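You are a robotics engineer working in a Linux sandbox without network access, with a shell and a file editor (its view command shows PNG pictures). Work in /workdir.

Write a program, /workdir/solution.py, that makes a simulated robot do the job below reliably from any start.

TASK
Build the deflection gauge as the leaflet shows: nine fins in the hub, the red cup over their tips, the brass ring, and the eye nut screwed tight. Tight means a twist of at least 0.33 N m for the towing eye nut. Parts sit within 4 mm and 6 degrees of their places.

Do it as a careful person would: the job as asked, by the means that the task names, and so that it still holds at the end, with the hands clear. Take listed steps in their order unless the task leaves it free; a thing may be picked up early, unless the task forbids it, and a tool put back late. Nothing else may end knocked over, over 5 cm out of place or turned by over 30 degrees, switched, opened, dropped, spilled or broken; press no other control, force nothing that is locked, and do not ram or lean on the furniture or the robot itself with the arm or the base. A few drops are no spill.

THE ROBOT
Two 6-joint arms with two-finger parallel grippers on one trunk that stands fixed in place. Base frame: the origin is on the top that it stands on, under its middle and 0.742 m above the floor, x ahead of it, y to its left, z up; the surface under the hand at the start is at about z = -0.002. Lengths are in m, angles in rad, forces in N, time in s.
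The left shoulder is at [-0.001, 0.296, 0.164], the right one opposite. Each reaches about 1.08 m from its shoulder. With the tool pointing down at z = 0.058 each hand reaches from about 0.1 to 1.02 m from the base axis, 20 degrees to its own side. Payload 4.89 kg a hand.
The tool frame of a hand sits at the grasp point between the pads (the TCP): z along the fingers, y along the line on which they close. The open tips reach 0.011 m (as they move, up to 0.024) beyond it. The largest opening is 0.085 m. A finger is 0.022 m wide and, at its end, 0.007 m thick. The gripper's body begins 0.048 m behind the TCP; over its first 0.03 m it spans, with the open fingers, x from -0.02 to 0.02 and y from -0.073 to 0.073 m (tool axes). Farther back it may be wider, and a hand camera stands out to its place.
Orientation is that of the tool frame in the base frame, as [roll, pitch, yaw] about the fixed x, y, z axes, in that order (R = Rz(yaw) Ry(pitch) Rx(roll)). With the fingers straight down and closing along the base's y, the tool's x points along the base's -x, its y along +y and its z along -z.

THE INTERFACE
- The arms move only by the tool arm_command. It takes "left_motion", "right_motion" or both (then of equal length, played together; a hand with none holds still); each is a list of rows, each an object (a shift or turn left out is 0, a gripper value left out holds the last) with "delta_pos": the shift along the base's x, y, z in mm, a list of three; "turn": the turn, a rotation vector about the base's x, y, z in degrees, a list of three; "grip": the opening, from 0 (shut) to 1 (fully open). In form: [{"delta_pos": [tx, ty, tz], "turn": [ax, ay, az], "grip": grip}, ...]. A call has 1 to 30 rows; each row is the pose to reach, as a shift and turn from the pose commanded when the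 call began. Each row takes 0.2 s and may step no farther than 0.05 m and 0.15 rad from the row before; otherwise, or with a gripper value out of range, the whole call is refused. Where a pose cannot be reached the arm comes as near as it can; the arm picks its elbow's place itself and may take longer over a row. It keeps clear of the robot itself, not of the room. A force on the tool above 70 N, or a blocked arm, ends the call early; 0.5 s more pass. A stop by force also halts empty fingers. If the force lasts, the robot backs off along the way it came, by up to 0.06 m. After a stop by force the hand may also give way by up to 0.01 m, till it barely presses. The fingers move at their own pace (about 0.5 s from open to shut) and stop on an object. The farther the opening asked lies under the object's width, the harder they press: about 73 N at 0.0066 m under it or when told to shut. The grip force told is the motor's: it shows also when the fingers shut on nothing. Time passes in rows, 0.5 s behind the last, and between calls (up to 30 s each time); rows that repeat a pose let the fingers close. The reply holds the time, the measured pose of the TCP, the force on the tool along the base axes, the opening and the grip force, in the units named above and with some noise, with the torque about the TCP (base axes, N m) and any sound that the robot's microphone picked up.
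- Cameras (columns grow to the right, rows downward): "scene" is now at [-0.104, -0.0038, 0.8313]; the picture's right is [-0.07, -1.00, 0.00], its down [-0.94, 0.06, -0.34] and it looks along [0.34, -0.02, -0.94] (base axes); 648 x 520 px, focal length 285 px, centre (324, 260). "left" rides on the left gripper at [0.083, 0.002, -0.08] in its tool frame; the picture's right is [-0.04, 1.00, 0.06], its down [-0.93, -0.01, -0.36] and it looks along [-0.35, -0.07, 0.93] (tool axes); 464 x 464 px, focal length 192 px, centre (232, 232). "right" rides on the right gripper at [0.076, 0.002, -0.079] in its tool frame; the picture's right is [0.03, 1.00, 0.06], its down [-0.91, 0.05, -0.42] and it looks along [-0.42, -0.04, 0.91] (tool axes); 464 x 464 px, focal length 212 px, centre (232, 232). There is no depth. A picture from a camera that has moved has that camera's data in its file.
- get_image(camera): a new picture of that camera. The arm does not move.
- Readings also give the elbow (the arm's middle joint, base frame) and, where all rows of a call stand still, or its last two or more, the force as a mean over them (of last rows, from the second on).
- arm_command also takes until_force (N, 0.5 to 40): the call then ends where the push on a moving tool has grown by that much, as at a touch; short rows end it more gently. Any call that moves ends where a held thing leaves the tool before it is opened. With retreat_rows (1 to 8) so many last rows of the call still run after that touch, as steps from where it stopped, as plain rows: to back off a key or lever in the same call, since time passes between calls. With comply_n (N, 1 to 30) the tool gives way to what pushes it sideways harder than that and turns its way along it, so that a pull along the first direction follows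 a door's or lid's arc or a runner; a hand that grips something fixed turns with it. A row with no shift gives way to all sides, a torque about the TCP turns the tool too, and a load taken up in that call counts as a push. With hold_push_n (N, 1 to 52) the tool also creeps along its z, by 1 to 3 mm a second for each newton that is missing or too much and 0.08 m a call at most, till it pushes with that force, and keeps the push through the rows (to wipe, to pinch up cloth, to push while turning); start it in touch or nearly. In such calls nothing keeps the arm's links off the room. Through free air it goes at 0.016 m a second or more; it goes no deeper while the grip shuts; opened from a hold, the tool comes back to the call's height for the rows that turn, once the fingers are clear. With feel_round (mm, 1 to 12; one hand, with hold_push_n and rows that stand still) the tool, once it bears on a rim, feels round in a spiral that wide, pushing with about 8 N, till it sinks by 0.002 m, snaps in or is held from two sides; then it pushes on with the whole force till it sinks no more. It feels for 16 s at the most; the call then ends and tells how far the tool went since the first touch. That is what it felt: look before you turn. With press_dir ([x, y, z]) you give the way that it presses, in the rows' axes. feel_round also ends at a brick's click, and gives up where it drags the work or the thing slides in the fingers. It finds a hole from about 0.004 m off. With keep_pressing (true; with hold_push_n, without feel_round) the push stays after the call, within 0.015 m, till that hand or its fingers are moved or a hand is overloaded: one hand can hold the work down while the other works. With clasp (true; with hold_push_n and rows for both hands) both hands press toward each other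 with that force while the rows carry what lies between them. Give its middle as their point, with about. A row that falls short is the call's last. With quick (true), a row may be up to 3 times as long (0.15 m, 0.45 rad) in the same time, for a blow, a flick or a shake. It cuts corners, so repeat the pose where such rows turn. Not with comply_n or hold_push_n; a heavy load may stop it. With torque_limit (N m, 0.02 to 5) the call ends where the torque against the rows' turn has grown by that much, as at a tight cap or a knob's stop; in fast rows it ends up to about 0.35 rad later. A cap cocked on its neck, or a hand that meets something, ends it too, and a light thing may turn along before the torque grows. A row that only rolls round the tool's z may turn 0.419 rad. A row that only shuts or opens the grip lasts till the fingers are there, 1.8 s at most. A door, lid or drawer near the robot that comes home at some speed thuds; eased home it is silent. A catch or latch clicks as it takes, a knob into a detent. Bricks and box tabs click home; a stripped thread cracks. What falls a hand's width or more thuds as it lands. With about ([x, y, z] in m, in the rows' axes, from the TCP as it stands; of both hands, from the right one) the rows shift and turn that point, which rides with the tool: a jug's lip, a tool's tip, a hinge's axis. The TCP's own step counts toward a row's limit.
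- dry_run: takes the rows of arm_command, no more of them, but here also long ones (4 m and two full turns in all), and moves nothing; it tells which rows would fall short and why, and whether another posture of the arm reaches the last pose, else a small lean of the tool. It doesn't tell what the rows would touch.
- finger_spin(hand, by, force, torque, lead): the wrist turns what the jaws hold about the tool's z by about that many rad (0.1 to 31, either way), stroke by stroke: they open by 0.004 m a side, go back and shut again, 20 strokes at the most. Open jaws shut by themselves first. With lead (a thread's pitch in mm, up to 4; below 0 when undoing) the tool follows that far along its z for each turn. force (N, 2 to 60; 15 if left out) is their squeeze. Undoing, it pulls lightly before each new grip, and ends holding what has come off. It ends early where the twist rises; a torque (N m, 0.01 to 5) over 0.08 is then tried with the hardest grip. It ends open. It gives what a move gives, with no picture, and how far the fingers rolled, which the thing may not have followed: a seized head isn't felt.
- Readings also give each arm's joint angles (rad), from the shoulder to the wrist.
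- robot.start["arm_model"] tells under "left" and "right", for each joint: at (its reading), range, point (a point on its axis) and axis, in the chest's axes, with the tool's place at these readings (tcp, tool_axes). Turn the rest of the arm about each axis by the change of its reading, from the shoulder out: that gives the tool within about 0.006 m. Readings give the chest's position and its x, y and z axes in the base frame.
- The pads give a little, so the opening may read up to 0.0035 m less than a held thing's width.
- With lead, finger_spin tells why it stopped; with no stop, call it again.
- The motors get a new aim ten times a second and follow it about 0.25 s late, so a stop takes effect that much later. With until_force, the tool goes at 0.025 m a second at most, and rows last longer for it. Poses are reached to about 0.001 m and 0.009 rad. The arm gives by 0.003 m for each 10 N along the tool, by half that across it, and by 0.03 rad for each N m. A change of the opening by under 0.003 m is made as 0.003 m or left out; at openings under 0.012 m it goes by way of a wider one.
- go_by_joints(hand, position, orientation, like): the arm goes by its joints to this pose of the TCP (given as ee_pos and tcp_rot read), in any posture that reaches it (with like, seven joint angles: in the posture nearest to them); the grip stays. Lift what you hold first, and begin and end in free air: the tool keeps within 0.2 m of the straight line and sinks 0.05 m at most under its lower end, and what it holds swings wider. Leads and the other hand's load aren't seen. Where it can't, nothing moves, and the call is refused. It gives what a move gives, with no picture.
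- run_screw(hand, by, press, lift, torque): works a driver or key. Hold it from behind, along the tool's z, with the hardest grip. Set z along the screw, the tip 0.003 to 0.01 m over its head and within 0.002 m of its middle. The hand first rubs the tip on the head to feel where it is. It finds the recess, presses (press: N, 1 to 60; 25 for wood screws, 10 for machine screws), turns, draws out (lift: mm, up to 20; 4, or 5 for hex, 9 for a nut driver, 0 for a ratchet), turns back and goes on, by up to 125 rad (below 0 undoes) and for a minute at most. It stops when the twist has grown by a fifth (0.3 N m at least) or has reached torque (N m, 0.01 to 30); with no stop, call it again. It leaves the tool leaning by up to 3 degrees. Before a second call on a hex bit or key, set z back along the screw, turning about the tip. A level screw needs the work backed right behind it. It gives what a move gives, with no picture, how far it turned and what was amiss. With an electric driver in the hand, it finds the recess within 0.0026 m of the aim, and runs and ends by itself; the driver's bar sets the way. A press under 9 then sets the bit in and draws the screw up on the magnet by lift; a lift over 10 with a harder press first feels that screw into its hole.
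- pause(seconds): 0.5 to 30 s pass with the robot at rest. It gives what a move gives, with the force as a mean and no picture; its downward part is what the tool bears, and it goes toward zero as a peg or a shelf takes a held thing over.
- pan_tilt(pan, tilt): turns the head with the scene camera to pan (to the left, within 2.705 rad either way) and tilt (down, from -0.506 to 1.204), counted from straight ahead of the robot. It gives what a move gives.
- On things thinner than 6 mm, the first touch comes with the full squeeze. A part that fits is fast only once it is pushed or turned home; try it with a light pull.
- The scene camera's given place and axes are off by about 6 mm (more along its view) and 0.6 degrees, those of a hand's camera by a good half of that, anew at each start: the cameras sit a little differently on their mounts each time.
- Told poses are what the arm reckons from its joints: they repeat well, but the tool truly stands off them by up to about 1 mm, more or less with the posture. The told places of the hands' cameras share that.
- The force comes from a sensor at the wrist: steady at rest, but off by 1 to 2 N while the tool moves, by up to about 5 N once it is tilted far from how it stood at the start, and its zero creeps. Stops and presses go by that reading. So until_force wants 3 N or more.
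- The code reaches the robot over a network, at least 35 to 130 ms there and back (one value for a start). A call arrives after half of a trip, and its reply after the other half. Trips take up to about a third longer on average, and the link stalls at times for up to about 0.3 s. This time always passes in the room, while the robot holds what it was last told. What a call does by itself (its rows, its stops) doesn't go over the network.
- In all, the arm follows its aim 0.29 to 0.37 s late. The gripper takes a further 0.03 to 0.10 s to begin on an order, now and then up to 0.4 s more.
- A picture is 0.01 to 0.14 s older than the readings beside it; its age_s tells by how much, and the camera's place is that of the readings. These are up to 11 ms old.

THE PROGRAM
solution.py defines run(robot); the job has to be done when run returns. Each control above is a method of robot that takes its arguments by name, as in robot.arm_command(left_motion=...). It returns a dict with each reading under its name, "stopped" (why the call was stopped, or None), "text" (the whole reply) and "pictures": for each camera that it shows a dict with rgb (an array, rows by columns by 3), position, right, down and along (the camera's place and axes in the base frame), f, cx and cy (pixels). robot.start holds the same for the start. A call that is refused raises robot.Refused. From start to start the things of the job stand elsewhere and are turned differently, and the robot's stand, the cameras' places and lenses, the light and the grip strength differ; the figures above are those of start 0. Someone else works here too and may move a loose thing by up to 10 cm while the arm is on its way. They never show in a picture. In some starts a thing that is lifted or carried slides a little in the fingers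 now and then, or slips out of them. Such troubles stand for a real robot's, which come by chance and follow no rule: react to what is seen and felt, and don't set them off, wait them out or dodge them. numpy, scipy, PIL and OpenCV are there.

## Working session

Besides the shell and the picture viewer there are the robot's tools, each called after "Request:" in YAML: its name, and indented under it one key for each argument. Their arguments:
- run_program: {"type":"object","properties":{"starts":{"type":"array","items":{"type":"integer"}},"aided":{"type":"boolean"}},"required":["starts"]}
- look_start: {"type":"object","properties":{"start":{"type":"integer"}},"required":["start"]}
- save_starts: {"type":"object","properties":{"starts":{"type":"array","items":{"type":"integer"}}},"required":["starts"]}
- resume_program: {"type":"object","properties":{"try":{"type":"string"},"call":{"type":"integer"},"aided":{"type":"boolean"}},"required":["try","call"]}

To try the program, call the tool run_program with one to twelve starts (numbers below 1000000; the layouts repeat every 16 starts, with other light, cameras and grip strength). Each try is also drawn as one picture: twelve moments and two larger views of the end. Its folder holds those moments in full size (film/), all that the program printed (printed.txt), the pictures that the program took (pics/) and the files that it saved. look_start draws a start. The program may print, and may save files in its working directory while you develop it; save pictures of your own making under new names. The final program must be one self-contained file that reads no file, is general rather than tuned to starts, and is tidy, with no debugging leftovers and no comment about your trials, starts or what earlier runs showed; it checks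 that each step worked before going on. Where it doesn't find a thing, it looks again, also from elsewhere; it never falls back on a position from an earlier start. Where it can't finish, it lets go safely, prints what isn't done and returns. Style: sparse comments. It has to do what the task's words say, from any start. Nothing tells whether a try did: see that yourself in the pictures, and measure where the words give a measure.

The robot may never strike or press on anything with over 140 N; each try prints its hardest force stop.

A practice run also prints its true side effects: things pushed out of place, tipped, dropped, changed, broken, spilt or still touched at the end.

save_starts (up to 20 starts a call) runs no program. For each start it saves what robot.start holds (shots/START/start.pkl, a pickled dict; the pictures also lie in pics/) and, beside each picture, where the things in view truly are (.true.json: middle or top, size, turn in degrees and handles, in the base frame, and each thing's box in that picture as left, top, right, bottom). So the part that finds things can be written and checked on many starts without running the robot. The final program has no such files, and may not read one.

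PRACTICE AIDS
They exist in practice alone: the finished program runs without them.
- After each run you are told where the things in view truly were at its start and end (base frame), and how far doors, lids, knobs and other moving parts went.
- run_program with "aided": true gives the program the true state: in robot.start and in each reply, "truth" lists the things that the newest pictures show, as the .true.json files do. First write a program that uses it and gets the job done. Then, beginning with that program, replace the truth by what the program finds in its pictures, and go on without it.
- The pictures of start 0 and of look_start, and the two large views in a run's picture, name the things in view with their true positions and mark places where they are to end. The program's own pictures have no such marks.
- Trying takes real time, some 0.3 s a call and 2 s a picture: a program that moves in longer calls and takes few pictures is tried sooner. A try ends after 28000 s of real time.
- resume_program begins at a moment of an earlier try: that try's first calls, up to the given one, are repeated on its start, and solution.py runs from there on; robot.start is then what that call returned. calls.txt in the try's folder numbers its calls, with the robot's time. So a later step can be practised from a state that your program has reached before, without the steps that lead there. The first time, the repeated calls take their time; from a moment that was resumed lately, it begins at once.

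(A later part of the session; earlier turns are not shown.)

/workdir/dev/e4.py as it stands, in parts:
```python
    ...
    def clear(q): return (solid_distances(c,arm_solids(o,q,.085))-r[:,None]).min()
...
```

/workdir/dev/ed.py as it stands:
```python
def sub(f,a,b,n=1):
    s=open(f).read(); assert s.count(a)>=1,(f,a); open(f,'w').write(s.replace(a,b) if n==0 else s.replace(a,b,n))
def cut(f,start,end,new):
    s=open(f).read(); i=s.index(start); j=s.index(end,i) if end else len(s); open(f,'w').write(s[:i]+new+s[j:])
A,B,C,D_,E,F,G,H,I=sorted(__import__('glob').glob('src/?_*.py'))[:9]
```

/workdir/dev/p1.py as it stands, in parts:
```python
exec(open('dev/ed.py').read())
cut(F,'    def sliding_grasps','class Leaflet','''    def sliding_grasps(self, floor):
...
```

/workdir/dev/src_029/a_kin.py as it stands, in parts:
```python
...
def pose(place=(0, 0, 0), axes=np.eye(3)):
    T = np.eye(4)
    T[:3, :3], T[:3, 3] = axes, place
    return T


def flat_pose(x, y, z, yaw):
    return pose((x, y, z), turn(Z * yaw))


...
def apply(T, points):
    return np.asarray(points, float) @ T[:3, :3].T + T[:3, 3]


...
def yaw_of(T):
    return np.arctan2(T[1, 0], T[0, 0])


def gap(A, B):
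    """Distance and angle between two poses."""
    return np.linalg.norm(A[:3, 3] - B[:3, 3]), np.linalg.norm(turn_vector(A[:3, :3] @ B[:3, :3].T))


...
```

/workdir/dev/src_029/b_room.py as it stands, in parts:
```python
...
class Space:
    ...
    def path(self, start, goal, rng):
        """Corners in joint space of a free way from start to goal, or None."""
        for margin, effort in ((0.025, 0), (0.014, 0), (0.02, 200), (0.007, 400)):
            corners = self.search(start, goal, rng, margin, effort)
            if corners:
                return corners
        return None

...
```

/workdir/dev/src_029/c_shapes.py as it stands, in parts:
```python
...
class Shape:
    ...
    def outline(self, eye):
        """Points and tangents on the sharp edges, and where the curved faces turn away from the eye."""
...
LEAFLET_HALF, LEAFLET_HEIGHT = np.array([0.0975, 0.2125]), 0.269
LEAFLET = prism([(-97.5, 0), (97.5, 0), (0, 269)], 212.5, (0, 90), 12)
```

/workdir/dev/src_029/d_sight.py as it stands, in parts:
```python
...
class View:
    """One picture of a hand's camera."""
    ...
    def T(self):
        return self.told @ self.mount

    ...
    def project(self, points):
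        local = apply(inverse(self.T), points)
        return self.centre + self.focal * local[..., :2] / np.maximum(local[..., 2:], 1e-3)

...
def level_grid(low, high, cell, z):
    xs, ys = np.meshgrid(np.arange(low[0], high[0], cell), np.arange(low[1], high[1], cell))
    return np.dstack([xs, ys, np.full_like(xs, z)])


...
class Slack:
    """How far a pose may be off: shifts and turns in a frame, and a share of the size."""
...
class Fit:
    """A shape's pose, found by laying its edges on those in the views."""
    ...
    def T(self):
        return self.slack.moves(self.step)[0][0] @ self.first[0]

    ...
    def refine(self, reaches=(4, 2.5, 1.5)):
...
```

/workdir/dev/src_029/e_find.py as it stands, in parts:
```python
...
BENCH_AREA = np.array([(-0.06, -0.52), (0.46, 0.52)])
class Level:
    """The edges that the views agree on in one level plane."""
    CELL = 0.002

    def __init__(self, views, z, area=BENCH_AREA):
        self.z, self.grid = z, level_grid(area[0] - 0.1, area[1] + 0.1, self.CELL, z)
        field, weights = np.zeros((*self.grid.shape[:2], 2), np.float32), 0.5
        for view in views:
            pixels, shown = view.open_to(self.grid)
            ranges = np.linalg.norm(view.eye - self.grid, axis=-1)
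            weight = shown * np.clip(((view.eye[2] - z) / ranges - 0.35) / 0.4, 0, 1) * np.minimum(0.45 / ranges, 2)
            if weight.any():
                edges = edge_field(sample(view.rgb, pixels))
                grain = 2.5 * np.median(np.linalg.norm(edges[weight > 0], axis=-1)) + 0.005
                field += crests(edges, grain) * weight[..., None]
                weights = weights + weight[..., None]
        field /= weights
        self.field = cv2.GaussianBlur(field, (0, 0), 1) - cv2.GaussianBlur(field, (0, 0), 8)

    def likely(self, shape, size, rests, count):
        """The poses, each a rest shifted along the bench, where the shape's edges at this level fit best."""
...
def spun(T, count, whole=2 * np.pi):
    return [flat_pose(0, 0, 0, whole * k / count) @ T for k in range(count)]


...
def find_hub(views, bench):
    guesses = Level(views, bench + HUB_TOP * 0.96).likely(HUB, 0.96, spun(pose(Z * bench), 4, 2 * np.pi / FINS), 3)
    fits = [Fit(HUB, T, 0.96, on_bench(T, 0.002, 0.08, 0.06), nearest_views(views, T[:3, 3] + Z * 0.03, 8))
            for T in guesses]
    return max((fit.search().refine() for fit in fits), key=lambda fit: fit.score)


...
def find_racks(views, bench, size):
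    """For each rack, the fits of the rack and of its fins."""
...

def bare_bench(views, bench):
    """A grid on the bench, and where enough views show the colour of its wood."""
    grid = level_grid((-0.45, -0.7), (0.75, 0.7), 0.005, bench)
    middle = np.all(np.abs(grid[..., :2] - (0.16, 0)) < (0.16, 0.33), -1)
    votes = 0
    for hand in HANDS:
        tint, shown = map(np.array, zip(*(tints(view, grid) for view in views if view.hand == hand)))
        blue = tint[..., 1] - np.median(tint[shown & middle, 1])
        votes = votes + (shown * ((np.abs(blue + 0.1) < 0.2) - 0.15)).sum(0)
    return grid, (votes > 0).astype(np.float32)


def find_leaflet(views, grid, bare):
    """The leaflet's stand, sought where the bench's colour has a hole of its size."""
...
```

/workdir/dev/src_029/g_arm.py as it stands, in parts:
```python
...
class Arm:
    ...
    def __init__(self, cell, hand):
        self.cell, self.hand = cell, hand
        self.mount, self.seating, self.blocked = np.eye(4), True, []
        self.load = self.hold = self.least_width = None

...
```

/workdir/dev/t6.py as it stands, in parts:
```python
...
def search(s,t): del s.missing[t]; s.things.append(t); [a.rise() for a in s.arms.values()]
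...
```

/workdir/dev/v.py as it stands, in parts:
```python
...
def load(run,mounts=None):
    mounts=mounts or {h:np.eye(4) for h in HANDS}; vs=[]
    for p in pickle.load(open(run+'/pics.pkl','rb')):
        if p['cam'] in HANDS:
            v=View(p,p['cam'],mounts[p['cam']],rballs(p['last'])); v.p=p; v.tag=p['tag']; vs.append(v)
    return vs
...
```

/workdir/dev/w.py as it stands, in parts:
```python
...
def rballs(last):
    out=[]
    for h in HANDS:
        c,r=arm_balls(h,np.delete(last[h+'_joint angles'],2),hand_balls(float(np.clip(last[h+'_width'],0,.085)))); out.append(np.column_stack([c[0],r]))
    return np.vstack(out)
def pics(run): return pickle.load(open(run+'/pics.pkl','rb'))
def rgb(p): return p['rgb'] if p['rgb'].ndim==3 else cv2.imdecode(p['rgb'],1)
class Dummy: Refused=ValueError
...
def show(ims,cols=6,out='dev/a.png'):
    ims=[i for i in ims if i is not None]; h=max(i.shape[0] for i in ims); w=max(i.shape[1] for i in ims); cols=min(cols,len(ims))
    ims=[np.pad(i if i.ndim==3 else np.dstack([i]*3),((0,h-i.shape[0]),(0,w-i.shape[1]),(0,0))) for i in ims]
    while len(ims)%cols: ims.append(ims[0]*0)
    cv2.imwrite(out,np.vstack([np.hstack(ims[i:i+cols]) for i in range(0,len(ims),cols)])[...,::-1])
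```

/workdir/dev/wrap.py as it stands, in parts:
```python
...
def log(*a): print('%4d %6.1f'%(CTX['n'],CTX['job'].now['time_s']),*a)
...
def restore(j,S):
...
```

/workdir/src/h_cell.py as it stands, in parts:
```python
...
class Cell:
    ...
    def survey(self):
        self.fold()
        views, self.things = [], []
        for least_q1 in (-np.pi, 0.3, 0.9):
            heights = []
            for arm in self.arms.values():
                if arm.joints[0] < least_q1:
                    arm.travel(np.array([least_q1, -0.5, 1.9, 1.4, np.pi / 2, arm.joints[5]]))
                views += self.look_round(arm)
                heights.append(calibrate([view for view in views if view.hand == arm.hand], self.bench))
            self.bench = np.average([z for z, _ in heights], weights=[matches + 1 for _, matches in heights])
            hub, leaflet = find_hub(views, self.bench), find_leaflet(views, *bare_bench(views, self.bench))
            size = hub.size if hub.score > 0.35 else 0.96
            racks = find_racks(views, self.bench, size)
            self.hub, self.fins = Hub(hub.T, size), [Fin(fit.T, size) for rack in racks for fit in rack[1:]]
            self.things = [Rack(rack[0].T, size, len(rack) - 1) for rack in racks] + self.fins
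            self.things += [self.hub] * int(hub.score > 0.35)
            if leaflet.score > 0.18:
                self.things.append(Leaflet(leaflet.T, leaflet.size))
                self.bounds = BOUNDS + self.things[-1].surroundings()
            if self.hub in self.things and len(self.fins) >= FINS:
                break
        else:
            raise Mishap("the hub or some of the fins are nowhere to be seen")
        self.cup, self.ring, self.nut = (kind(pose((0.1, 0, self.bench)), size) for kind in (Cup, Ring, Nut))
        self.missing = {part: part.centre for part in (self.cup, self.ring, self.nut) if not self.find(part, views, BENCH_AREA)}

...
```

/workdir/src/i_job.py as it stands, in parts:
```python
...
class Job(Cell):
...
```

```bash
cd /workdir && export OMP_NUM_THREADS=1 OPENBLAS_NUM_THREADS=1 && cat src/d_sight.py | sed -n 1,400p
```

```text
# ---------------------------------------------------------------- pictures

def balls_in(solid):
    """A row of balls that about fills a solid."""
    frame, half, rim, is_round = solid
    k = 2 if is_round else half.argmax()
    radius = half[0] if is_round else np.sort(half)[1] + rim
    end = max(half[k] + rim - 0.6 * radius, 0)
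    centres = apply(inverse(frame), np.linspace(-end, end, int(3 * end / radius) + 2)[:, None] * np.eye(3)[k])
    return np.column_stack([centres, np.full(len(centres), radius)])


FIXED_BALLS = np.vstack([balls_in(solid) for solid in FIXED])


def ball_ranges(eye, rays, balls):
    """How far each ray from the eye runs before it meets a ball."""
    centres = (balls[:, :3] - eye).astype(np.float32)
    outside = (centres ** 2).sum(1) - balls[:, 3].astype(np.float32) ** 2
    along = rays.astype(np.float32) @ centres[outside > 0].T
    inside = along ** 2 - outside[outside > 0]
    return np.where((inside > 0) & (along > 0), along - np.sqrt(np.abs(inside)), 9.0).min(-1)


def face_ranges(eye, rays, faces):
    """How far each ray from the eye runs before it meets a triangle."""
    if not len(rays):
        return np.zeros(0)
    axes = axes_from(unit((0.3, 0.5, 0.8)), rays.mean(0))
    rays, corners = (rays @ axes).astype(np.float32), ((faces - eye) @ axes).astype(np.float32)
    flat, spread = (v[..., :2] / np.maximum(v[..., 2:], 1e-4) for v in (corners, rays))
    a, b, c = corners[np.all((flat.max(1) > spread.min(0)) & (flat.min(1) < spread.max(0)), 1)].transpose(1, 0, 2)
    volume = (a * np.cross(b, c)).sum(1)
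    real = np.abs(volume) > 1e-11
    u, v, w = (rays @ (np.cross(p, q)[real].T / volume[real]) for p, q in ((b, c), (c, a), (a, b)))
    return 1 / np.where(np.minimum(np.minimum(u, v), w) >= 0, u + v + w, 0).max(1, initial=0.1)


def sample(image, pixels, method=cv2.INTER_LINEAR):
    pixels = np.asarray(pixels, np.float32)
    values = cv2.remap(image, pixels.reshape(len(pixels), -1, 2), None, method)
    return values.reshape(pixels.shape[:-1] + image.shape[2:])


def doubled(directions):
    """Directions at twice their angle, so that opposite ones are alike."""
    x, y = directions[..., 0], directions[..., 1]
    return np.stack([x * x - y * y, 2 * x * y], -1) / (x * x + y * y + 1e-18)[..., None]


def squares(directions):
    """The like of doubled for directions in space: the product of two is the square of that of the directions."""
    return directions[..., [0, 1, 2, 0, 1, 2]] * directions[..., [0, 1, 2, 1, 2, 0]] * np.sqrt(np.float32([1, 1, 1, 2, 2, 2]))


def edge_field(image):
    """At each pixel, the doubled direction of the colour's steepest change, times that change."""
    level = cv2.GaussianBlur(image, (0, 0), 5) + 25
    gx, gy = (cv2.Scharr(image, cv2.CV_32F, k, 1 - k, scale=1 / 32) / level for k in (1, 0))
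    field = np.dstack([(gx * gx - gy * gy) @ np.ones(3, np.float32), (2 * gx * gy) @ np.ones(3, np.float32)])
    return field / np.sqrt(np.hypot(field[..., :1], field[..., 1:]) + 1e-12)


def crests(field, grain):
    """The edge field thinned to its crests, with strong edges all counting alike."""
    strength = np.hypot(field[..., 0], field[..., 1]) + 1e-9
    return field * ((strength / cv2.dilate(strength, np.ones((3, 3)))) ** 4 * strength
                    / (strength ** 2 + grain ** 2))[..., None]


class View:
    """One picture of a hand's camera."""

    def __init__(self, picture, hand, mount, robot_balls):
        u, _, vt = np.linalg.svd(np.column_stack([picture["right"], picture["down"], picture["along"]]))
        self.told, self.hand, self.mount = pose(picture["position"], u @ vt), hand, mount
        self.rgb, self.focal = cv2.GaussianBlur(np.asarray(picture["rgb"], np.float32), (0, 0), 0.55), picture["f"]
        self.centre = np.array([picture["cx"], picture["cy"]]) - 0.5
        self.extent = np.array(self.rgb.shape[1::-1])
        self.robot_balls = np.vstack([robot_balls, FIXED_BALLS])
        self.edges = edge_field(self.rgb)
        self.grain = 2.5 * float(np.median(np.linalg.norm(self.edges[:len(self.rgb) // 2], axis=-1))) + 0.005
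        self.blurs = {}

    @property
    def T(self):
        return self.told @ self.mount

    @property
    def eye(self):
        return self.T[:3, 3]

    def project(self, points):
        local = apply(inverse(self.T), points)
        return self.centre + self.focal * local[..., :2] / np.maximum(local[..., 2:], 1e-3)

    def rays(self, pixels):
        flat = (pixels - self.centre) / self.focal
        return unit(np.concatenate([flat, np.ones_like(flat[..., :1])], -1) @ self.T[:3, :3].T)

    def on_level(self, pixels, z):
        rays = self.rays(pixels)
        return self.eye + rays * (z - self.eye[2]) / rays[..., 2:]

    def frames(self, pixels):
        return np.all((pixels > 3) & (pixels < self.extent - 4), -1)

    def range_map(self, cast):
        ranges = cast(self.rays(np.dstack(np.meshgrid(*(np.arange(1.5, n, 4) for n in self.extent)))))
        return cv2.resize(cv2.erode(ranges, np.ones((3, 3))), tuple(self.extent), interpolation=cv2.INTER_NEAREST)

    def robot_ranges(self):
        return self.range_map(lambda rays: ball_ranges(self.eye, rays, self.robot_balls))

    def open_to(self, points):
        """The pixels of a grid of points, and which of them are in the picture and not behind the robot."""
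        pixels = self.project(points)
        free = sample(self.robot_ranges, pixels, cv2.INTER_NEAREST) > np.linalg.norm(points - self.eye, axis=-1)
        return pixels, free & self.frames(pixels)

    def lines(self, blur):
        if blur not in self.blurs:
            field = cv2.GaussianBlur(crests(self.edges, self.grain), (0, 0), blur) * (1.5 + 1.3 * blur)
            self.blurs[blur] = field / np.sqrt(1 + (field ** 2).sum(-1, keepdims=True))
        return self.blurs[blur]

    def outline(self, shape, T, size, blockers=None):
        """The shape's edge points and tangents that show here, in its own frame."""
        eye = self.eye
        points, tangents = shape.outline(apply(inverse(T), eye) / size)
        world = apply(T, points * size)
        ranges, rays = np.linalg.norm(world - eye, axis=1), unit(world - eye)
        keep = np.flatnonzero(self.frames(self.project(world)) & (np.abs((rays @ T[:3, :3] * tangents).sum(1)) < 0.98))
        keep = keep[ball_ranges(eye, rays[keep], self.robot_balls) > ranges[keep]]
        keep = keep[face_ranges(eye, rays[keep], apply(T, shape.faces * size)) > ranges[keep] - 0.0012]
        if blockers is not None:
            keep = keep[face_ranges(eye, rays[keep], blockers) > ranges[keep] - 0.002]
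        keep = keep[np.unique(self.project(world[keep]) // 2 @ (1, 4096), return_index=True)[1]]
        return points[keep], tangents[keep]

    def normals(self, points, tangents):
        along = unit(self.project(points + 1e-4 * tangents) - self.project(points))
        return along[..., ::-1] * (1, -1)

    def edge_forms(self, points, blockers):
        """For a grid of points, quadratic forms that tell how well an edge of any direction suits the picture."""
        pixels, shown = self.open_to(points)
        ranges = self.range_map(lambda rays: np.array([face_ranges(self.eye, row, blockers) for row in rays]))
        shown &= sample(ranges, pixels, cv2.INTER_NEAREST) > np.linalg.norm(points - self.eye, axis=-1) - 0.004
        field = crests(self.edges, self.grain)
        field = sample(cv2.GaussianBlur(field, (0, 0), 2) - cv2.GaussianBlur(field, (0, 0), 8), pixels)
        rays = unit(points - self.eye)
        across = (unit(np.cross(self.T[:3, 1], rays)) + 1j * unit(np.cross(rays, self.T[:3, 0]))).astype(np.complex64)
        return (squares(across) * ((1j * field[..., 1] - field[..., 0]) * shown)[..., None]).real, shown


def level_grid(low, high, cell, z):
    xs, ys = np.meshgrid(np.arange(low[0], high[0], cell), np.arange(low[1], high[1], cell))
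    return np.dstack([xs, ys, np.full_like(xs, z)])


# ---------------------------------------------------------------- where the cameras really sit

def grain_matches(views, z, reach, cell=0.0015, half=13):
    """Pixels of pairs of views that show the same patch of the bench's grain."""
    grid, maps, found = level_grid((-0.15, -0.7), (0.7, 0.7), cell, z), [], []
    for view in views:
        pixels, shown = view.open_to(grid)
        image = sample(np.log(view.rgb.mean(-1) + 25), pixels, cv2.INTER_CUBIC)
        shown = (shown & (unit(view.eye - grid)[..., 2] > 0.55)).astype(np.uint8)
        maps.append((cv2.GaussianBlur(image, (0, 0), 0.6) - cv2.GaussianBlur(image, (0, 0), 4),
                     cv2.erode(shown, np.ones((2 * (half + reach) + 1,) * 2), borderValue=0)))
    wide = half + reach
    for a, b in itertools.combinations(range(len(views)), 2):
        pairs = []
        for i, j in np.argwhere((maps[a][1] & maps[b][1])[::18, ::18]) * 18:
            likeness = cv2.matchTemplate(maps[b][0][i - wide:i + wide + 1, j - wide:j + wide + 1],
                                         maps[a][0][i - half:i + half + 1, j - half:j + half + 1], cv2.TM_CCOEFF_NORMED)
            _, best, _, (x, y) = cv2.minMaxLoc(likeness)
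            if best < 0.75 or min(x, y) == 0 or max(x, y) == 2 * reach:
                continue
            n = likeness[y - 1:y + 2, x - 1:x + 2].astype(float).T
            skew = (n[2, 2] + n[0, 0] - n[0, 2] - n[2, 0]) / 4
            curve = -np.array([[n[2, 1] - 2 * n[1, 1] + n[0, 1], skew], [skew, n[1, 2] - 2 * n[1, 1] + n[1, 0]]])
            if np.linalg.eigvalsh(curve)[0] > 0.025:
                shift = np.linalg.solve(curve, [n[2, 1] - n[0, 1], n[1, 2] - n[1, 0]]) / 2 + (x - reach, y - reach)
                pairs.append((grid[i, j], grid[i, j] + np.append(shift * cell, 0)))
        if pairs:
            first, second = np.transpose(pairs, (1, 0, 2))
            found.append((views[a], views[a].project(first), views[b], views[b].project(second)))
    return found


def calibrate(views, z):
    """Corrects the mount that one camera's views share till they agree about the bench; gives its height."""
    mount = views[0].mount
    x = np.array([*mount[:3, 3], *turn_vector(mount[:3, :3]), z])

    def misses(x, matches):
        mount[:] = pose(x[:3], turn(x[3:6]))
        apart = [(a.on_level(p, x[6]) - b.on_level(q, x[6]))[:, :2].ravel() / MM for a, p, b, q in matches]
        return np.concatenate(apart + [x * 30])

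    for reach in (8, 3):
        matches = grain_matches(views, x[6], reach)
        for scale in (2.0, 0.3):
            x = optimize.least_squares(misses, x, args=(matches,), loss="cauchy", f_scale=scale, x_scale=0.01).x
        left = np.abs(misses(x, matches))
    return x[6], int((left < 0.6).sum() // 2)


# ---------------------------------------------------------------- fitting shapes to edges

class Slack:
    """How far a pose may be off: shifts and turns in a frame, and a share of the size."""

    def __init__(self, frame, shifts, turns, size=0.0):
        self.frame = frame
        self.spread = np.array([*np.broadcast_to(shifts, 3), *np.broadcast_to(turns, 3), size])

    def moves(self, steps):
        steps = np.atleast_2d(steps) * self.spread
        moves = np.tile(np.eye(4), (len(steps), 1, 1))
        moves[:, :3, :3], moves[:, :3, 3] = turn(steps[:, 3:6]), steps[:, :3]
        return self.frame @ moves @ inverse(self.frame), np.exp(steps[:, 6])

    def carry(self, steps, T, size, points):
        moves, growth = self.moves(steps)
        poses = moves @ T
        return size * growth[:, None, None] * (points @ poses[:, :3, :3].transpose(0, 2, 1)) + poses[:, None, :3, 3]


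class Fit:
    """A shape's pose, found by laying its edges on those in the views."""

    def __init__(self, shape, T, size, slack, views, blockers=None):
        self.shape, self.first, self.slack, self.views, self.blockers = shape, (T, size), slack, views, blockers
        self.step = np.zeros(7)
        self.points, self.support = np.zeros((0, 3)), np.zeros(0)

    @property
    def count(self):
        return len(self.support)

    @property
    def score(self):
        return self.support.sum() / max(self.count, 1)

    @property
    def T(self):
        return self.slack.moves(self.step)[0][0] @ self.first[0]

    @property
    def size(self):
        return self.slack.moves(self.step)[1][0] * self.first[1]

    def sighted(self, most):
        T, size, rng = self.T, self.size, np.random.default_rng(0)
        for view in self.views:
            points, tangents = view.outline(self.shape, T, size, self.blockers)
            keep = rng.permutation(len(points))[:most]
            if len(keep) > 3:
                yield view, points[keep], view.normals(apply(T, points[keep] * size), tangents[keep] @ T[:3, :3].T)

    def search(self, blurs=(4, 2, 2, 1), tries=500):
        """Tries many poses within the slack, closing in on the best."""
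        rng, sighted = np.random.default_rng(0), list(self.sighted(max(50, 400 // len(self.views))))
        if sighted:
            best, spread = self.step[None], 1.0
            for blur in blurs:
                steps = np.vstack([best, best[rng.integers(len(best), size=tries)] + rng.normal(0, spread, (tries, 7))])
                votes = [(sample(view.lines(blur), view.project(self.slack.carry(steps, *self.first, points)))
                          * doubled(normals)).sum(-1) for view, points, normals in sighted]
                scores = np.hstack(votes).mean(1) - 0.004 * (steps[:, self.slack.spread > 0] ** 2).sum(1)
                best, spread = steps[np.argsort(-scores)[:tries // 50]], spread * 0.4
            self.step = best[0]
        return self

    def refine(self, reaches=(4, 2.5, 1.5)):
        for reach in reaches:
            offsets, rates, peaks, places = np.arange(-reach - 1, reach + 1.1, 0.5), [], [], []
            sighted = list(self.sighted(400))
            if not sighted:
                self.points, self.support = np.zeros((0, 3)), np.zeros(0)
                break
            for view, points, normals in sighted:
                probes = self.step + np.vstack([np.zeros(7), 1e-3 * np.eye(7)])
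                pixels = view.project(self.slack.carry(probes, *self.first, points))
                rates.append(((pixels[1:] - pixels[0]) * normals).sum(-1).T / 1e-3)
                across = sample(view.edges, pixels[0][:, None] + offsets[:, None] * normals[:, None], cv2.INTER_CUBIC)
                strength = (across * doubled(normals)[:, None]).sum(-1) / view.grain
                before, at, after = strength[:, :-2], strength[:, 1:-1], strength[:, 2:]
                aligned = at * view.grain > 0.6 * np.linalg.norm(across[:, 1:-1], axis=-1)
                peaks.append(np.where(aligned & (at > before) & (at >= after), at ** 2 / (at ** 2 + 1), 0))
                places.append(offsets[1:-1] + 0.25 * (after - before) / np.maximum(2 * at - before - after, 1e-6))
            rates, peaks, places = np.vstack(rates), np.vstack(peaks), np.vstack(places)
            change, rows = np.zeros(7), np.arange(len(rates))
            for width in np.geomspace(reach * 0.8, max(reach * 0.3, 0.7), 6):
                pull = peaks * np.exp(-0.5 * ((places - (rates @ change)[:, None]) / width) ** 2)
                pick = pull.argmax(1)
                weighted = rates.T * pull[rows, pick] / (1 + width ** 2)
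                stiffness = weighted @ rates + np.eye(7)
                change = np.linalg.solve(stiffness, weighted @ places[rows, pick] - self.step)
            self.step = self.step + change
            self.points, self.support = np.vstack([points for _, points, _ in sighted]), pull.max(1)
        return self
```

```bash
cd /workdir && export OMP_NUM_THREADS=1 OPENBLAS_NUM_THREADS=1 && cat > dev/sv.py <<'EOF'
exec(open('dev/w.py').read())
print=__builtins__.print if hasattr(__builtins__,'print') else print
def survey_views(run,limit=None):
    S=pickle.load(open(run+'/state.pkl','rb')); k=min(k for k in S if S[k][0]==1); S=S[k][1]
    d=Dummy(); P=[p for p in pics(run) if p['tag']=='finding the parts'][:limit]; d.start=P[-1]['last']; j=Job(d); restore(j,S)
    V=[View({**p,'rgb':rgb(p)},p['cam'],j.arms[p['cam']].mount,rballs(p['last'])) for p in P]
    return j,V
RUNS=[r for r in sorted(glob.glob('runs/*')) if os.path.exists(r+'/state.pkl') and os.path.exists(r+'/log.txt') and 'STEP making room' in open(r+'/log.txt').read() and 'STEP finding' in open(r+'/log.txt').read()]
RUNS.sort(key=lambda r:int(r.split('start')[1])%16)
EOF
cat > dev/t7.py <<'EOF'
exec(open('dev/sv.py').read())
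for r in eval('RUNS[%s]'%sys.argv[1]):
    j,V=survey_views(r); n=len(V); V=V[:14]; t0=time.time()
    f=find_leaflet(V,*bare_bench(V,j.bench))
    print(int(r.split('start')[1])%16,r,n,f.T[:2,3].round(3),round(np.degrees(yaw_of(f.T))%180),'size %.2f score %.2f n %d'%(f.size,f.score,f.count),'%.0f'%(time.time()-t0),flush=True)
EOF
(python dev/t7.py 0::2 > dev/a1.txt 2>&1 & python dev/t7.py 1::2 > dev/a2.txt 2>&1; wait); sort -n dev/a1.txt dev/a2.txt
```

```text
        ~~~~~~~~~~~~^^^
        ~~~~~~~~~~~~^^^
    j,V=survey_views(r); n=len(V); V=V[:14]; t0=time.time()
    j,V=survey_views(r); n=len(V); V=V[:14]; t0=time.time()
  File "/workdir/dev/t7.py", line 3, in <module>
  File "/workdir/dev/t7.py", line 3, in <module>
  File "<string>", line 4, in survey_views
  File "<string>", line 4, in survey_views
Traceback (most recent call last):
Traceback (most recent call last):
ValueError: min() iterable argument is empty
ValueError: min() iterable argument is empty
1 runs/029_start33 14 [ 0.411 -0.037] 3 size 0.92 score 0.36 n 1160 3
```

```bash
cd /workdir && export OMP_NUM_THREADS=1 OPENBLAS_NUM_THREADS=1 && sed -i 's/k=min(k for k in S if S\[k\]\[0\]==1)/k=min(k for k in S if S[k][1])/' dev/sv.py && (python dev/t7.py 0::2 > dev/a1.txt 2>&1 & python dev/t7.py 1::2 > dev/a2.txt 2>&1; wait); sort -n dev/a1.txt dev/a2.txt; grep -n "LEAFLET" src/c_shapes.py
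```

```text
0 runs/029_start32 14 [ 0.476 -0.035] 5 size 0.96 score 0.38 n 1013 3
1 runs/029_start33 14 [ 0.411 -0.037] 3 size 0.92 score 0.36 n 1160 3
1 runs/031_start49 14 [ 0.412 -0.035] 3 size 0.92 score 0.34 n 1223 3
2 runs/029_start34 14 [0.459 0.051] 19 size 0.93 score 0.37 n 841 3
2 runs/031_start50 14 [0.458 0.05 ] 19 size 0.93 score 0.42 n 736 2
3 runs/029_start35 14 [0.435 0.053] 177 size 0.96 score 0.35 n 1034 3
3 runs/031_start51 14 [0.435 0.053] 177 size 0.96 score 0.33 n 1270 3
4 runs/022_start20 28 [0.459 0.065] 174 size 1.05 score 0.41 n 920 3
4 runs/029_start36 14 [0.458 0.065] 174 size 1.04 score 0.42 n 879 3
4 runs/031_start52 14 [0.458 0.065] 174 size 1.04 score 0.42 n 850 3
5 runs/029_start37 14 [0.399 0.075] 4 size 1.00 score 0.33 n 1318 3
5 runs/031_start53 14 [0.399 0.074] 4 size 1.00 score 0.33 n 1257 3
6 runs/022_start22 14 [0.45  0.138] 173 size 0.92 score 0.40 n 1149 3
6 runs/029_start38 14 [0.449 0.138] 173 size 0.91 score 0.34 n 1164 3
6 runs/031_start54 14 [0.45  0.138] 173 size 0.92 score 0.35 n 1343 3
7 runs/022_start23 14 [0.435 0.228] 180 size 0.96 score 0.36 n 999 3
7 runs/029_start39 14 [0.435 0.23 ] 179 size 0.96 score 0.32 n 923 3
7 runs/031_start55 14 [0.435 0.227] 179 size 0.95 score 0.35 n 1009 3
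8 runs/022_start24 14 [0.433 0.081] 3 size 1.05 score 0.37 n 965 3
8 runs/029_start40 14 [0.431 0.079] 3 size 1.05 score 0.37 n 1140 3
8 runs/031_start56 14 [0.432 0.08 ] 3 size 1.05 score 0.35 n 976 2
9 runs/022_start25 14 [ 0.482 -0.038] 176 size 0.99 score 0.36 n 993 3
9 runs/029_start41 14 [ 0.482 -0.037] 176 size 1.00 score 0.36 n 1067 3
10 runs/022_start26 14 [ 0.464 -0.061] 175 size 1.01 score 0.43 n 977 3
10 runs/029_start42 14 [ 0.464 -0.061] 175 size 1.01 score 0.40 n 930 3
11 runs/022_start27 14 [0.455 0.031] 3 size 1.07 score 0.38 n 890 3
11 runs/031_start43 14 [0.456 0.031] 3 size 1.07 score 0.38 n 1026 3
13 runs/022_start29 28 [-0.188  0.019] 172 size 0.97 score 0.39 n 411 3
13 runs/031_start45 28 [-0.152  0.142] 58 size 0.99 score 0.16 n 644 3
14 runs/022_start30 14 [0.422 0.041] 177 size 1.05 score 0.40 n 971 3
14 runs/031_start46 14 [0.422 0.041] 177 size 1.05 score 0.36 n 987 3
15 runs/022_start31 14 [ 0.44  -0.086] 179 size 1.01 score 0.33 n 922 3
15 runs/031_start47 14 [ 0.44  -0.086] 179 size 1.02 score 0.31 n 1043 3
115:LEAFLET_HALF, LEAFLET_HEIGHT = np.array([0.0975, 0.2125]), 0.269
116:LEAFLET = prism([(-97.5, 0), (97.5, 0), (0, 269)], 212.5, (0, 90), 12)
```

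```bash
cd /workdir && export OMP_NUM_THREADS=1 OPENBLAS_NUM_THREADS=1 && cat > dev/t8.py <<'EOF'
exec(open('dev/sv.py').read())
j,V=survey_views('runs/031_start45'); T=flat_pose(-.188,.019,j.bench,D(172)); ims=[]
for k,v in enumerate(V):
    im=v.rgb.astype(np.uint8).copy()
    for x in v.project(apply(T,v.outline(LEAFLET,T,.97)[0]*.97)): cv2.circle(im,(int(x[0]),int(x[1])),2,(0,255,255),-1)
    ims.append(cv2.resize(im,(200,200),interpolation=cv2.INTER_AREA))
for n in (14,28):
    g,b=bare_bench(V[:n],j.bench); ims.append(cv2.resize((b*255).astype(np.uint8),(171,200)))
    f=Fit(LEAFLET,T,.97,Slack(T,(.01,.02,0),(0,0,.06),.06),V[:n]).search((8,4,4,2,1)).refine(); print(f.score,f.count)
    h=find_hub(V[:n],j.bench); print('hub',h.score,[len(r) for r in find_racks(V[:n],j.bench,.892)])
show(ims,7)
EOF
python dev/t8.py
```

```text
0.44765368695628477 470
hub 0.6375143344942585 [6, 5]
0.40378364023009444 1157
hub 0.6924537433498081 [6, 5]
```

View /workdir/dev/a.png

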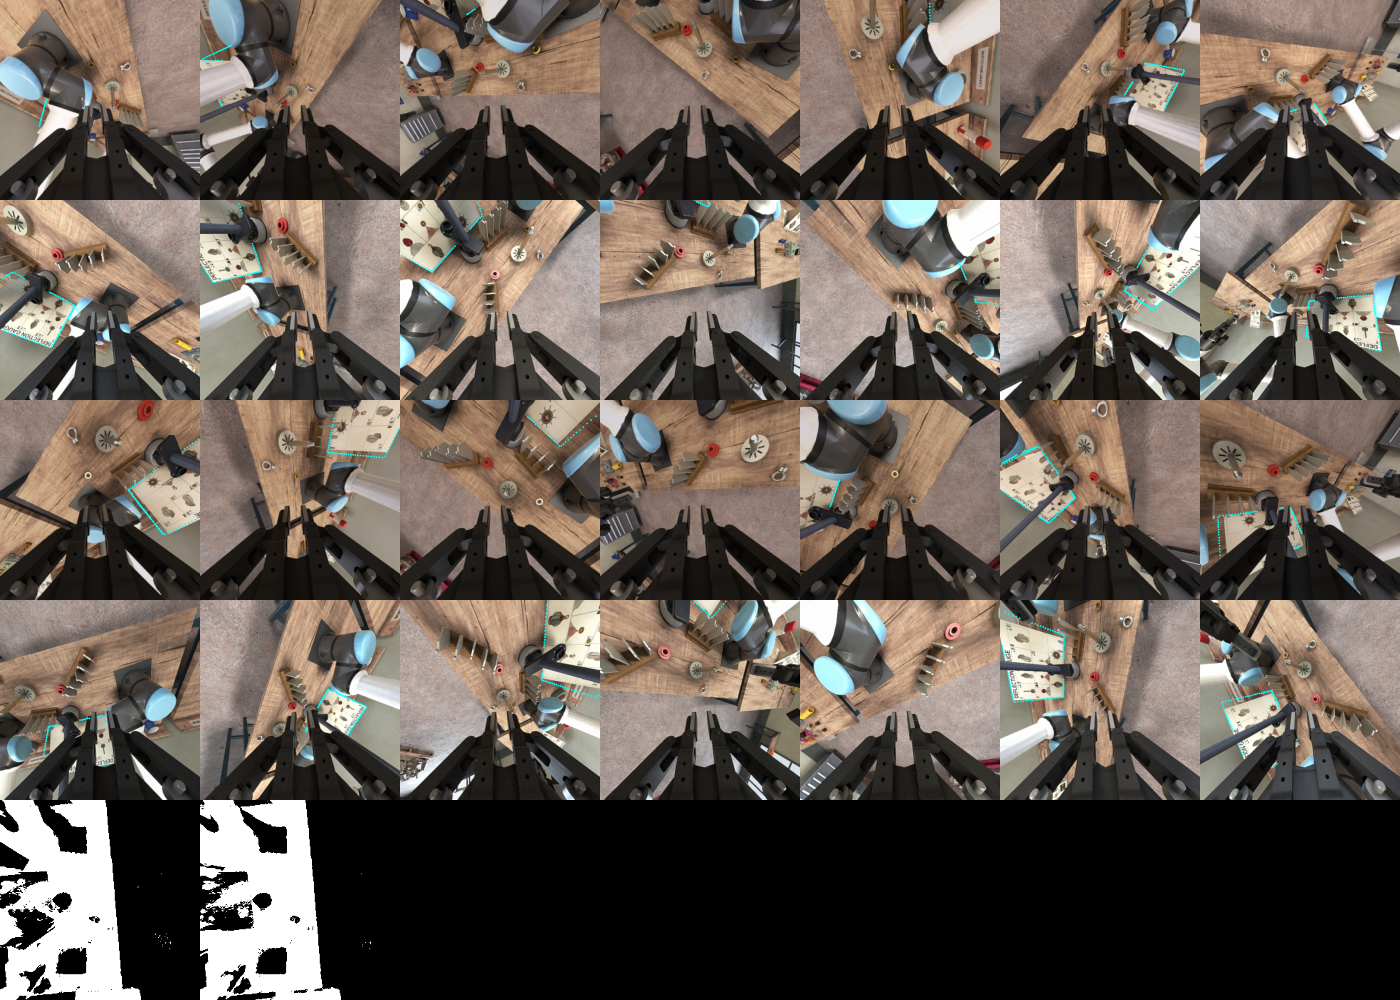

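```bash
cd /workdir && export OMP_NUM_THREADS=1 OPENBLAS_NUM_THREADS=1 && python - <<'EOF'
exec(open('dev/ed.py').read())
cut(E,"def bare_bench(",None,'''def find_leaflet(views, bench):
    """The leaflet's stand, sought by its ridge."""
    fits, area = [], np.array([(-0.25, -0.4), (0.55, 0.4)])
    for size in (0.92, 0.97, 1.02, 1.07):
        level = Level(views, bench + LEAFLET_HEIGHT * size, area, 0.004)
        fits += [Fit(LEAFLET, T, size, Slack(T, (0.008, 0.03, 0), (0, 0, 0.03), 0.03), views)
                 for T in level.likely(LEAFLET, size, spun(pose(Z * bench), 72, np.pi), 5)]
    return max((fit.search((8, 4, 4, 2, 1)).refine() for fit in fits), key=lambda fit: (fit.score - 0.15) * fit.count)
''')
sub(E,'''    CELL = 0.002

    def __init__(self, views, z, area=BENCH_AREA):
        self.z, self.grid = z, level_grid(area[0] - 0.1, area[1] + 0.1, self.CELL, z)''','''
    def __init__(self, views, z, area=BENCH_AREA, cell=0.002):
        self.z, self.cell, self.grid = z, cell, level_grid(area[0] - 0.1, area[1] + 0.1, cell, z)''')
sub(E,"self.CELL","self.cell")
sub(H,"find_leaflet(views, *bare_bench(views, self.bench))","find_leaflet(views, self.bench)")
sub(C,"LEAFLET_HALF, LEAFLET_HEIGHT = np.array([0.0975, 0.2125]), 0.269","LEAFLET_HEIGHT = 0.269")
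EOF
cat > dev/t7.py <<'EOF'
exec(open('dev/sv.py').read())
ALL=[]; _r=Fit.refine
def rf(s,*a): ALL.append(s); return _r(s,*a)
Fit.refine=rf
for r in eval('RUNS[%s]'%sys.argv[1]):
    j,V=survey_views(r); n=len(V); V=V[:14]; t0=time.time(); ALL.clear()
    f=find_leaflet(V,j.bench); good=[gap(g.T,f.T)[0]<.012 for g in ALL]
    print(int(r.split('start')[1])%16,r,n,f.T[:2,3].round(3),round(np.degrees(yaw_of(f.T))%180),'size %.2f score %.2f n %d'%(f.size,f.score,f.count),''.join('.#'[int(g)] for g in good),'far %.2f'%max([0]+[g.score for g in ALL if gap(g.T,f.T)[0]>.15 and g.count>300]),'%.0f'%(time.time()-t0),flush=True)
EOF
(python dev/t7.py 0::2 > dev/a1.txt 2>&1 & python dev/t7.py 1::2 > dev/a2.txt 2>&1; wait); sort -n dev/a1.txt dev/a2.txt
```

```text
0 runs/029_start32 14 [ 0.482 -0.02 ] 5 size 1.03 score 0.35 n 965 ..........##........ far 0.24 6
1 runs/029_start33 14 [0.426 0.001] 3 size 1.10 score 0.33 n 967 ..........#......#.. far 0.32 6
1 runs/031_start49 14 [0.427 0.002] 3 size 1.10 score 0.34 n 1025 ............#....... far 0.27 6
2 runs/029_start34 14 [0.474 0.036] 19 size 1.02 score 0.37 n 718 .....#.............. far 0.35 6
2 runs/031_start50 14 [0.459 0.058] 19 size 0.96 score 0.40 n 723 .....#.............. far 0.10 6
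3 runs/029_start35 14 [0.443 0.033] 177 size 1.05 score 0.33 n 931 ................#... far 0.22 6
3 runs/031_start51 14 [0.446 0.025] 177 size 1.09 score 0.30 n 1104 ...........#...##... far 0.15 6
4 runs/022_start20 28 [ 0.125 -0.411] 90 size 0.90 score 0.25 n 832 ..#.#....#.......... far 0.14 6
4 runs/029_start36 14 [ 0.15  -0.414] 90 size 0.92 score 0.24 n 725 .##...##............ far 0.12 6
4 runs/031_start52 14 [ 0.074 -0.412] 90 size 0.91 score 0.28 n 752 ........#........... far 0.23 5
5 runs/029_start37 14 [0.457 0.078] 4 size 1.00 score 0.24 n 987 #.#..###..##....#.#. far 0.20 6
5 runs/031_start53 14 [ 0.53  -0.181] 5 size 0.88 score 0.22 n 840 ...###.............. far 0.17 6
6 runs/022_start22 14 [0.457 0.093] 173 size 1.05 score 0.26 n 1092 ...................# far 0.21 6
6 runs/029_start38 14 [0.452 0.141] 174 size 0.93 score 0.30 n 1144 .....#.............. far 0.11 6
6 runs/031_start54 14 [0.463 0.158] 173 size 1.03 score 0.32 n 1137 ......#.......#..... far 0.23 7
7 runs/022_start23 14 [ 0.254 -0.405] 98 size 1.10 score 0.11 n 593 .................#.. far 0.11 6
7 runs/029_start39 14 [0.449 0.023] 6 size 1.01 score 0.14 n 821 ...........#........ far 0.12 6
7 runs/031_start55 14 [0.441 0.004] 179 size 1.05 score 0.19 n 914 .............##....# far 0.12 6
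8 runs/022_start24 14 [0.492 0.081] 3 size 1.04 score 0.18 n 788 .....#..#.#.#.####.. far 0.15 6
8 runs/029_start40 14 [0.491 0.081] 3 size 1.04 score 0.19 n 836 .....##...##.#.##..# far 0.17 6
8 runs/031_start56 14 [0.491 0.081] 3 size 1.04 score 0.20 n 722 ............#...#... far 0.12 6
9 runs/022_start25 14 [ 0.491 -0.021] 176 size 1.08 score 0.31 n 939 ...................# far 0.18 6
9 runs/029_start41 14 [ 0.489 -0.023] 176 size 1.07 score 0.32 n 1000 ................#... far 0.25 7
10 runs/022_start26 14 [ 0.514 -0.063] 175 size 1.02 score 0.19 n 889 .....##....##.#..... far 0.16 6
10 runs/029_start42 14 [ 0.47  -0.076] 175 size 1.08 score 0.38 n 811 ...................# far 0.23 7
11 runs/022_start27 14 [0.516 0.038] 3 size 1.06 score 0.14 n 736 ...........#.#.#.#.. far 0.09 6
11 runs/031_start43 14 [ 0.082 -0.432] 90 size 1.10 score 0.24 n 676 .................#.# far 0.18 6
13 runs/022_start29 28 [0.482 0.324] 175 size 1.06 score 0.25 n 926 ...............#.... far 0.21 6
13 runs/031_start45 28 [ 0.057 -0.253] 175 size 0.93 score 0.19 n 983 .....#.............. far 0.20 6
14 runs/022_start30 14 [0.477 0.038] 176 size 1.05 score 0.18 n 819 ..........#.#..##... far 0.13 6
14 runs/031_start46 14 [0.48  0.038] 177 size 1.05 score 0.21 n 735 .....#....#.##..#.#. far 0.12 6
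15 runs/022_start31 14 [ 0.041 -0.17 ] 6 size 1.00 score 0.19 n 930 ..............#..... far 0.16 7
15 runs/031_start47 14 [ 0.44  -0.086] 179 size 1.02 score 0.30 n 1039 ...............#.... far 0.25 6
```

```bash
cd /workdir && cat src/c_shapes.py
```

```text
# ---------------------------------------------------------------- the parts' shapes

MM = 0.001


class Shape:
    """Triangles, points with tangents on the sharp edges, and chords with normals on the curved faces."""

    def __init__(self, faces=(), edges=(), chords=()):
        self.faces = np.reshape(faces, (-1, 3, 3))
        self.edges = np.reshape(edges, (-1, 2, 3))
        self.chords = np.reshape(chords, (-1, 4, 3))

    def __add__(self, other):
        return Shape(*(np.concatenate(both) for both in zip(vars(self).values(), vars(other).values())))

    def placed(self, T):
        R = T[:3, :3].T
        return Shape(apply(T, self.faces), np.hstack([apply(T, self.edges[:, :1]), self.edges[:, 1:] @ R]),
                     np.hstack([apply(T, self.chords[:, :2]), self.chords[:, 2:] @ R]))

    def outline(self, eye):
        """Points and tangents on the sharp edges, and where the curved faces turn away from the eye."""
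        a, b, m, n = self.chords.transpose(1, 0, 2)
        u, v = ((eye - a) * m).sum(1), ((eye - b) * n).sum(1)
        k = u * v < 0
        t = (u[k] / (u[k] - v[k]))[:, None]
        points = a[k] + t * (b - a)[k]
        tangents = unit(np.cross(m[k] + t * (n - m)[k], eye - points))
        return np.vstack([self.edges[:, 0], points]), np.vstack([self.edges[:, 1], tangents])


def skin(grid):
    a, b, c, d = grid[:-1, :-1], grid[1:, :-1], grid[1:, 1:], grid[:-1, 1:]
    return Shape(np.stack([a, b, c, a, c, d], 2))


def strokes(corners, spacing, closed=True):
    corners, edges = np.array(corners, float), []
    for a, b in zip(corners if closed else corners[:-1], np.roll(corners, -1, 0)):
        n = round(np.linalg.norm(b - a) / spacing)
        edges += [((a + (b - a) * (k + 0.5) / n) * MM, unit(b - a)) for k in range(n)]
    return Shape(edges=edges)


def spokes(count):
    angles = np.linspace(0, 2 * np.pi, count + 1)
    return np.column_stack([np.cos(angles), np.sin(angles), 0 * angles])


def lathe(profile, sharp, spacing):
    """A turned part from (radius, height) pairs; sharp lists those that show as a circle."""
    profile, out = np.array(profile) * MM, spokes(32)
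    shape = skin(np.array([r * spokes(16) + z * Z for r, z in profile]))
    for r, z in profile[list(sharp)]:
        shape += Shape(edges=[(r * u + z * Z, np.cross(Z, u)) for u in spokes(int(2 * np.pi * r / MM / spacing))[1:]])
    for a, b in zip(profile, profile[1:]):
        normals = unit((b - a)[1] * out - (b - a)[0] * Z)
        n = round(abs(b - a)[1] / MM / spacing) if b[1] > a[1] else 0
        for r, z in (a + (b - a) * (k + 0.5) / n for k in range(n)):
            points = r * out + z * Z
            shape += Shape(chords=np.stack([points[:-1], points[1:], normals[:-1], normals[1:]], 1))
    return shape


def torus(major, minor):
    out, around = spokes(24)[:, None], spokes(16)[None]
    normals = out * around[..., :1] + Z * around[..., 1:2]
    grid = (major * out + minor * normals) * MM
    across = np.stack([grid[1:, :-1], grid[1:, 1:], normals[1:, :-1], normals[1:, 1:]], 2)
    along = np.stack([grid[:-1, 1::2], grid[1:, 1::2], normals[:-1, 1::2], normals[1:, 1::2]], 2)
    return skin(grid[:, ::2]) + Shape(chords=across) + Shape(chords=along)


def prism(section, half, middle, spacing):
    """A section of (x, z) corners, all in sight of its middle, drawn out along y."""
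    rims = np.array([[(x, y, z) for x, z in section + section[:1]] for y in (-half, half)])
    hubs = np.array([[(middle[0], y, middle[1])] * (len(section) + 1) for y in (-half, half)])
    shape = skin(np.array([hubs[0], rims[0], rims[1], hubs[1]]) * MM)
    for corners in [*rims, *rims.transpose(1, 0, 2)[1:]]:
        shape += strokes(corners, spacing if len(corners) > 2 else min(spacing, half * 0.7), closed=False)
    return shape


def rack_shape(slots):
    half = (slots - 1) * RACK_PITCH / MM / 2 + 18
    return (prism([(-36, 0), (36, 0), (36, 8), (-36, 8)], half, (0, 4), 8)
            + prism([(-28, 8), (22.2, 8), (22.2, 32.6), (-28, 32.6)], half, (0, 20), 8))


def rack_seats(slots):
    return [pose((-0.0155, (k - (slots - 1) / 2) * RACK_PITCH, 0.008)) for k in range(slots)]


FINS, RACK_PITCH = 9, 0.0435
HUB_SEATS = [flat_pose(0, 0, 0, 2 * np.pi * k / FINS) @ pose((0.0145, 0, 0.0082)) for k in range(FINS)]
SLOT_DEPTH, HUB_RADIUS, HUB_TOP, STUD_TOP = 0.0244, 0.0475, 0.0326, 0.2125
CUP_SEAT, RING_SEAT, NUT_SEAT = 0.158, 0.189, 0.1995

SLOT = strokes([(-0.5, -2.75, 24.5), (19, -2.75, 24.5), (19, 2.75, 24.5), (-0.5, 2.75, 24.5)], 3.5)
HUB = sum((SLOT.placed(seat) for seat in HUB_SEATS),
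          lathe([(47.4, 0), (47.3, 32.7), (10.2, 32.7), (10.2, 192), (5.3, 197), (5.3, 212), (0, 212)], (0, 1, 3, 5), 5))
HUB_BASE = Shape(HUB.faces, HUB.edges[HUB.edges[:, 0, 2] < 0.05], HUB.chords[HUB.chords[:, 0, 2] < 0.1])
FIN_SECTION = [(0, 0), (18.5, 0), (18.5, 24.3), (31.4, 24.3), (60, 59), (60, 112), (27, 146.8), (8.1, 146.8),
               (8.1, 157.7), (6, 159.8), (0, 159.8)]
FIN_CORNERS = np.insert(FIN_SECTION, 1, 0, axis=1) * MM
FIN = prism(FIN_SECTION, 2.5, (4, 80), 5)
CUP = lathe([(10.5, 12), (24, 12), (29, 0), (30.3, 0), (30.3, 14), (17.7, 18), (17.7, 30.5), (10.5, 30.5), (10.5, 12)],
            (0, 3, 4, 5, 6, 7), 3.5)
RING = lathe([(10.9, 0.4), (18.6, 0.4), (18.6, 10), (10.9, 10), (10.9, 0.4)], range(4), 2.5)
NUT = (lathe([(6, 12), (6, 0), (14.4, 0), (14.4, 13.6), (8.5, 20.7), (0, 20.7)], (1, 2, 3), 3)
       + torus(17.35, 5.1).placed(pose((0, 0, 0.0371), turn(Y * np.pi / 2))))
LEAFLET_HEIGHT = 0.269
LEAFLET = prism([(-97.5, 0), (97.5, 0), (0, 269)], 212.5, (0, 90), 12)
```

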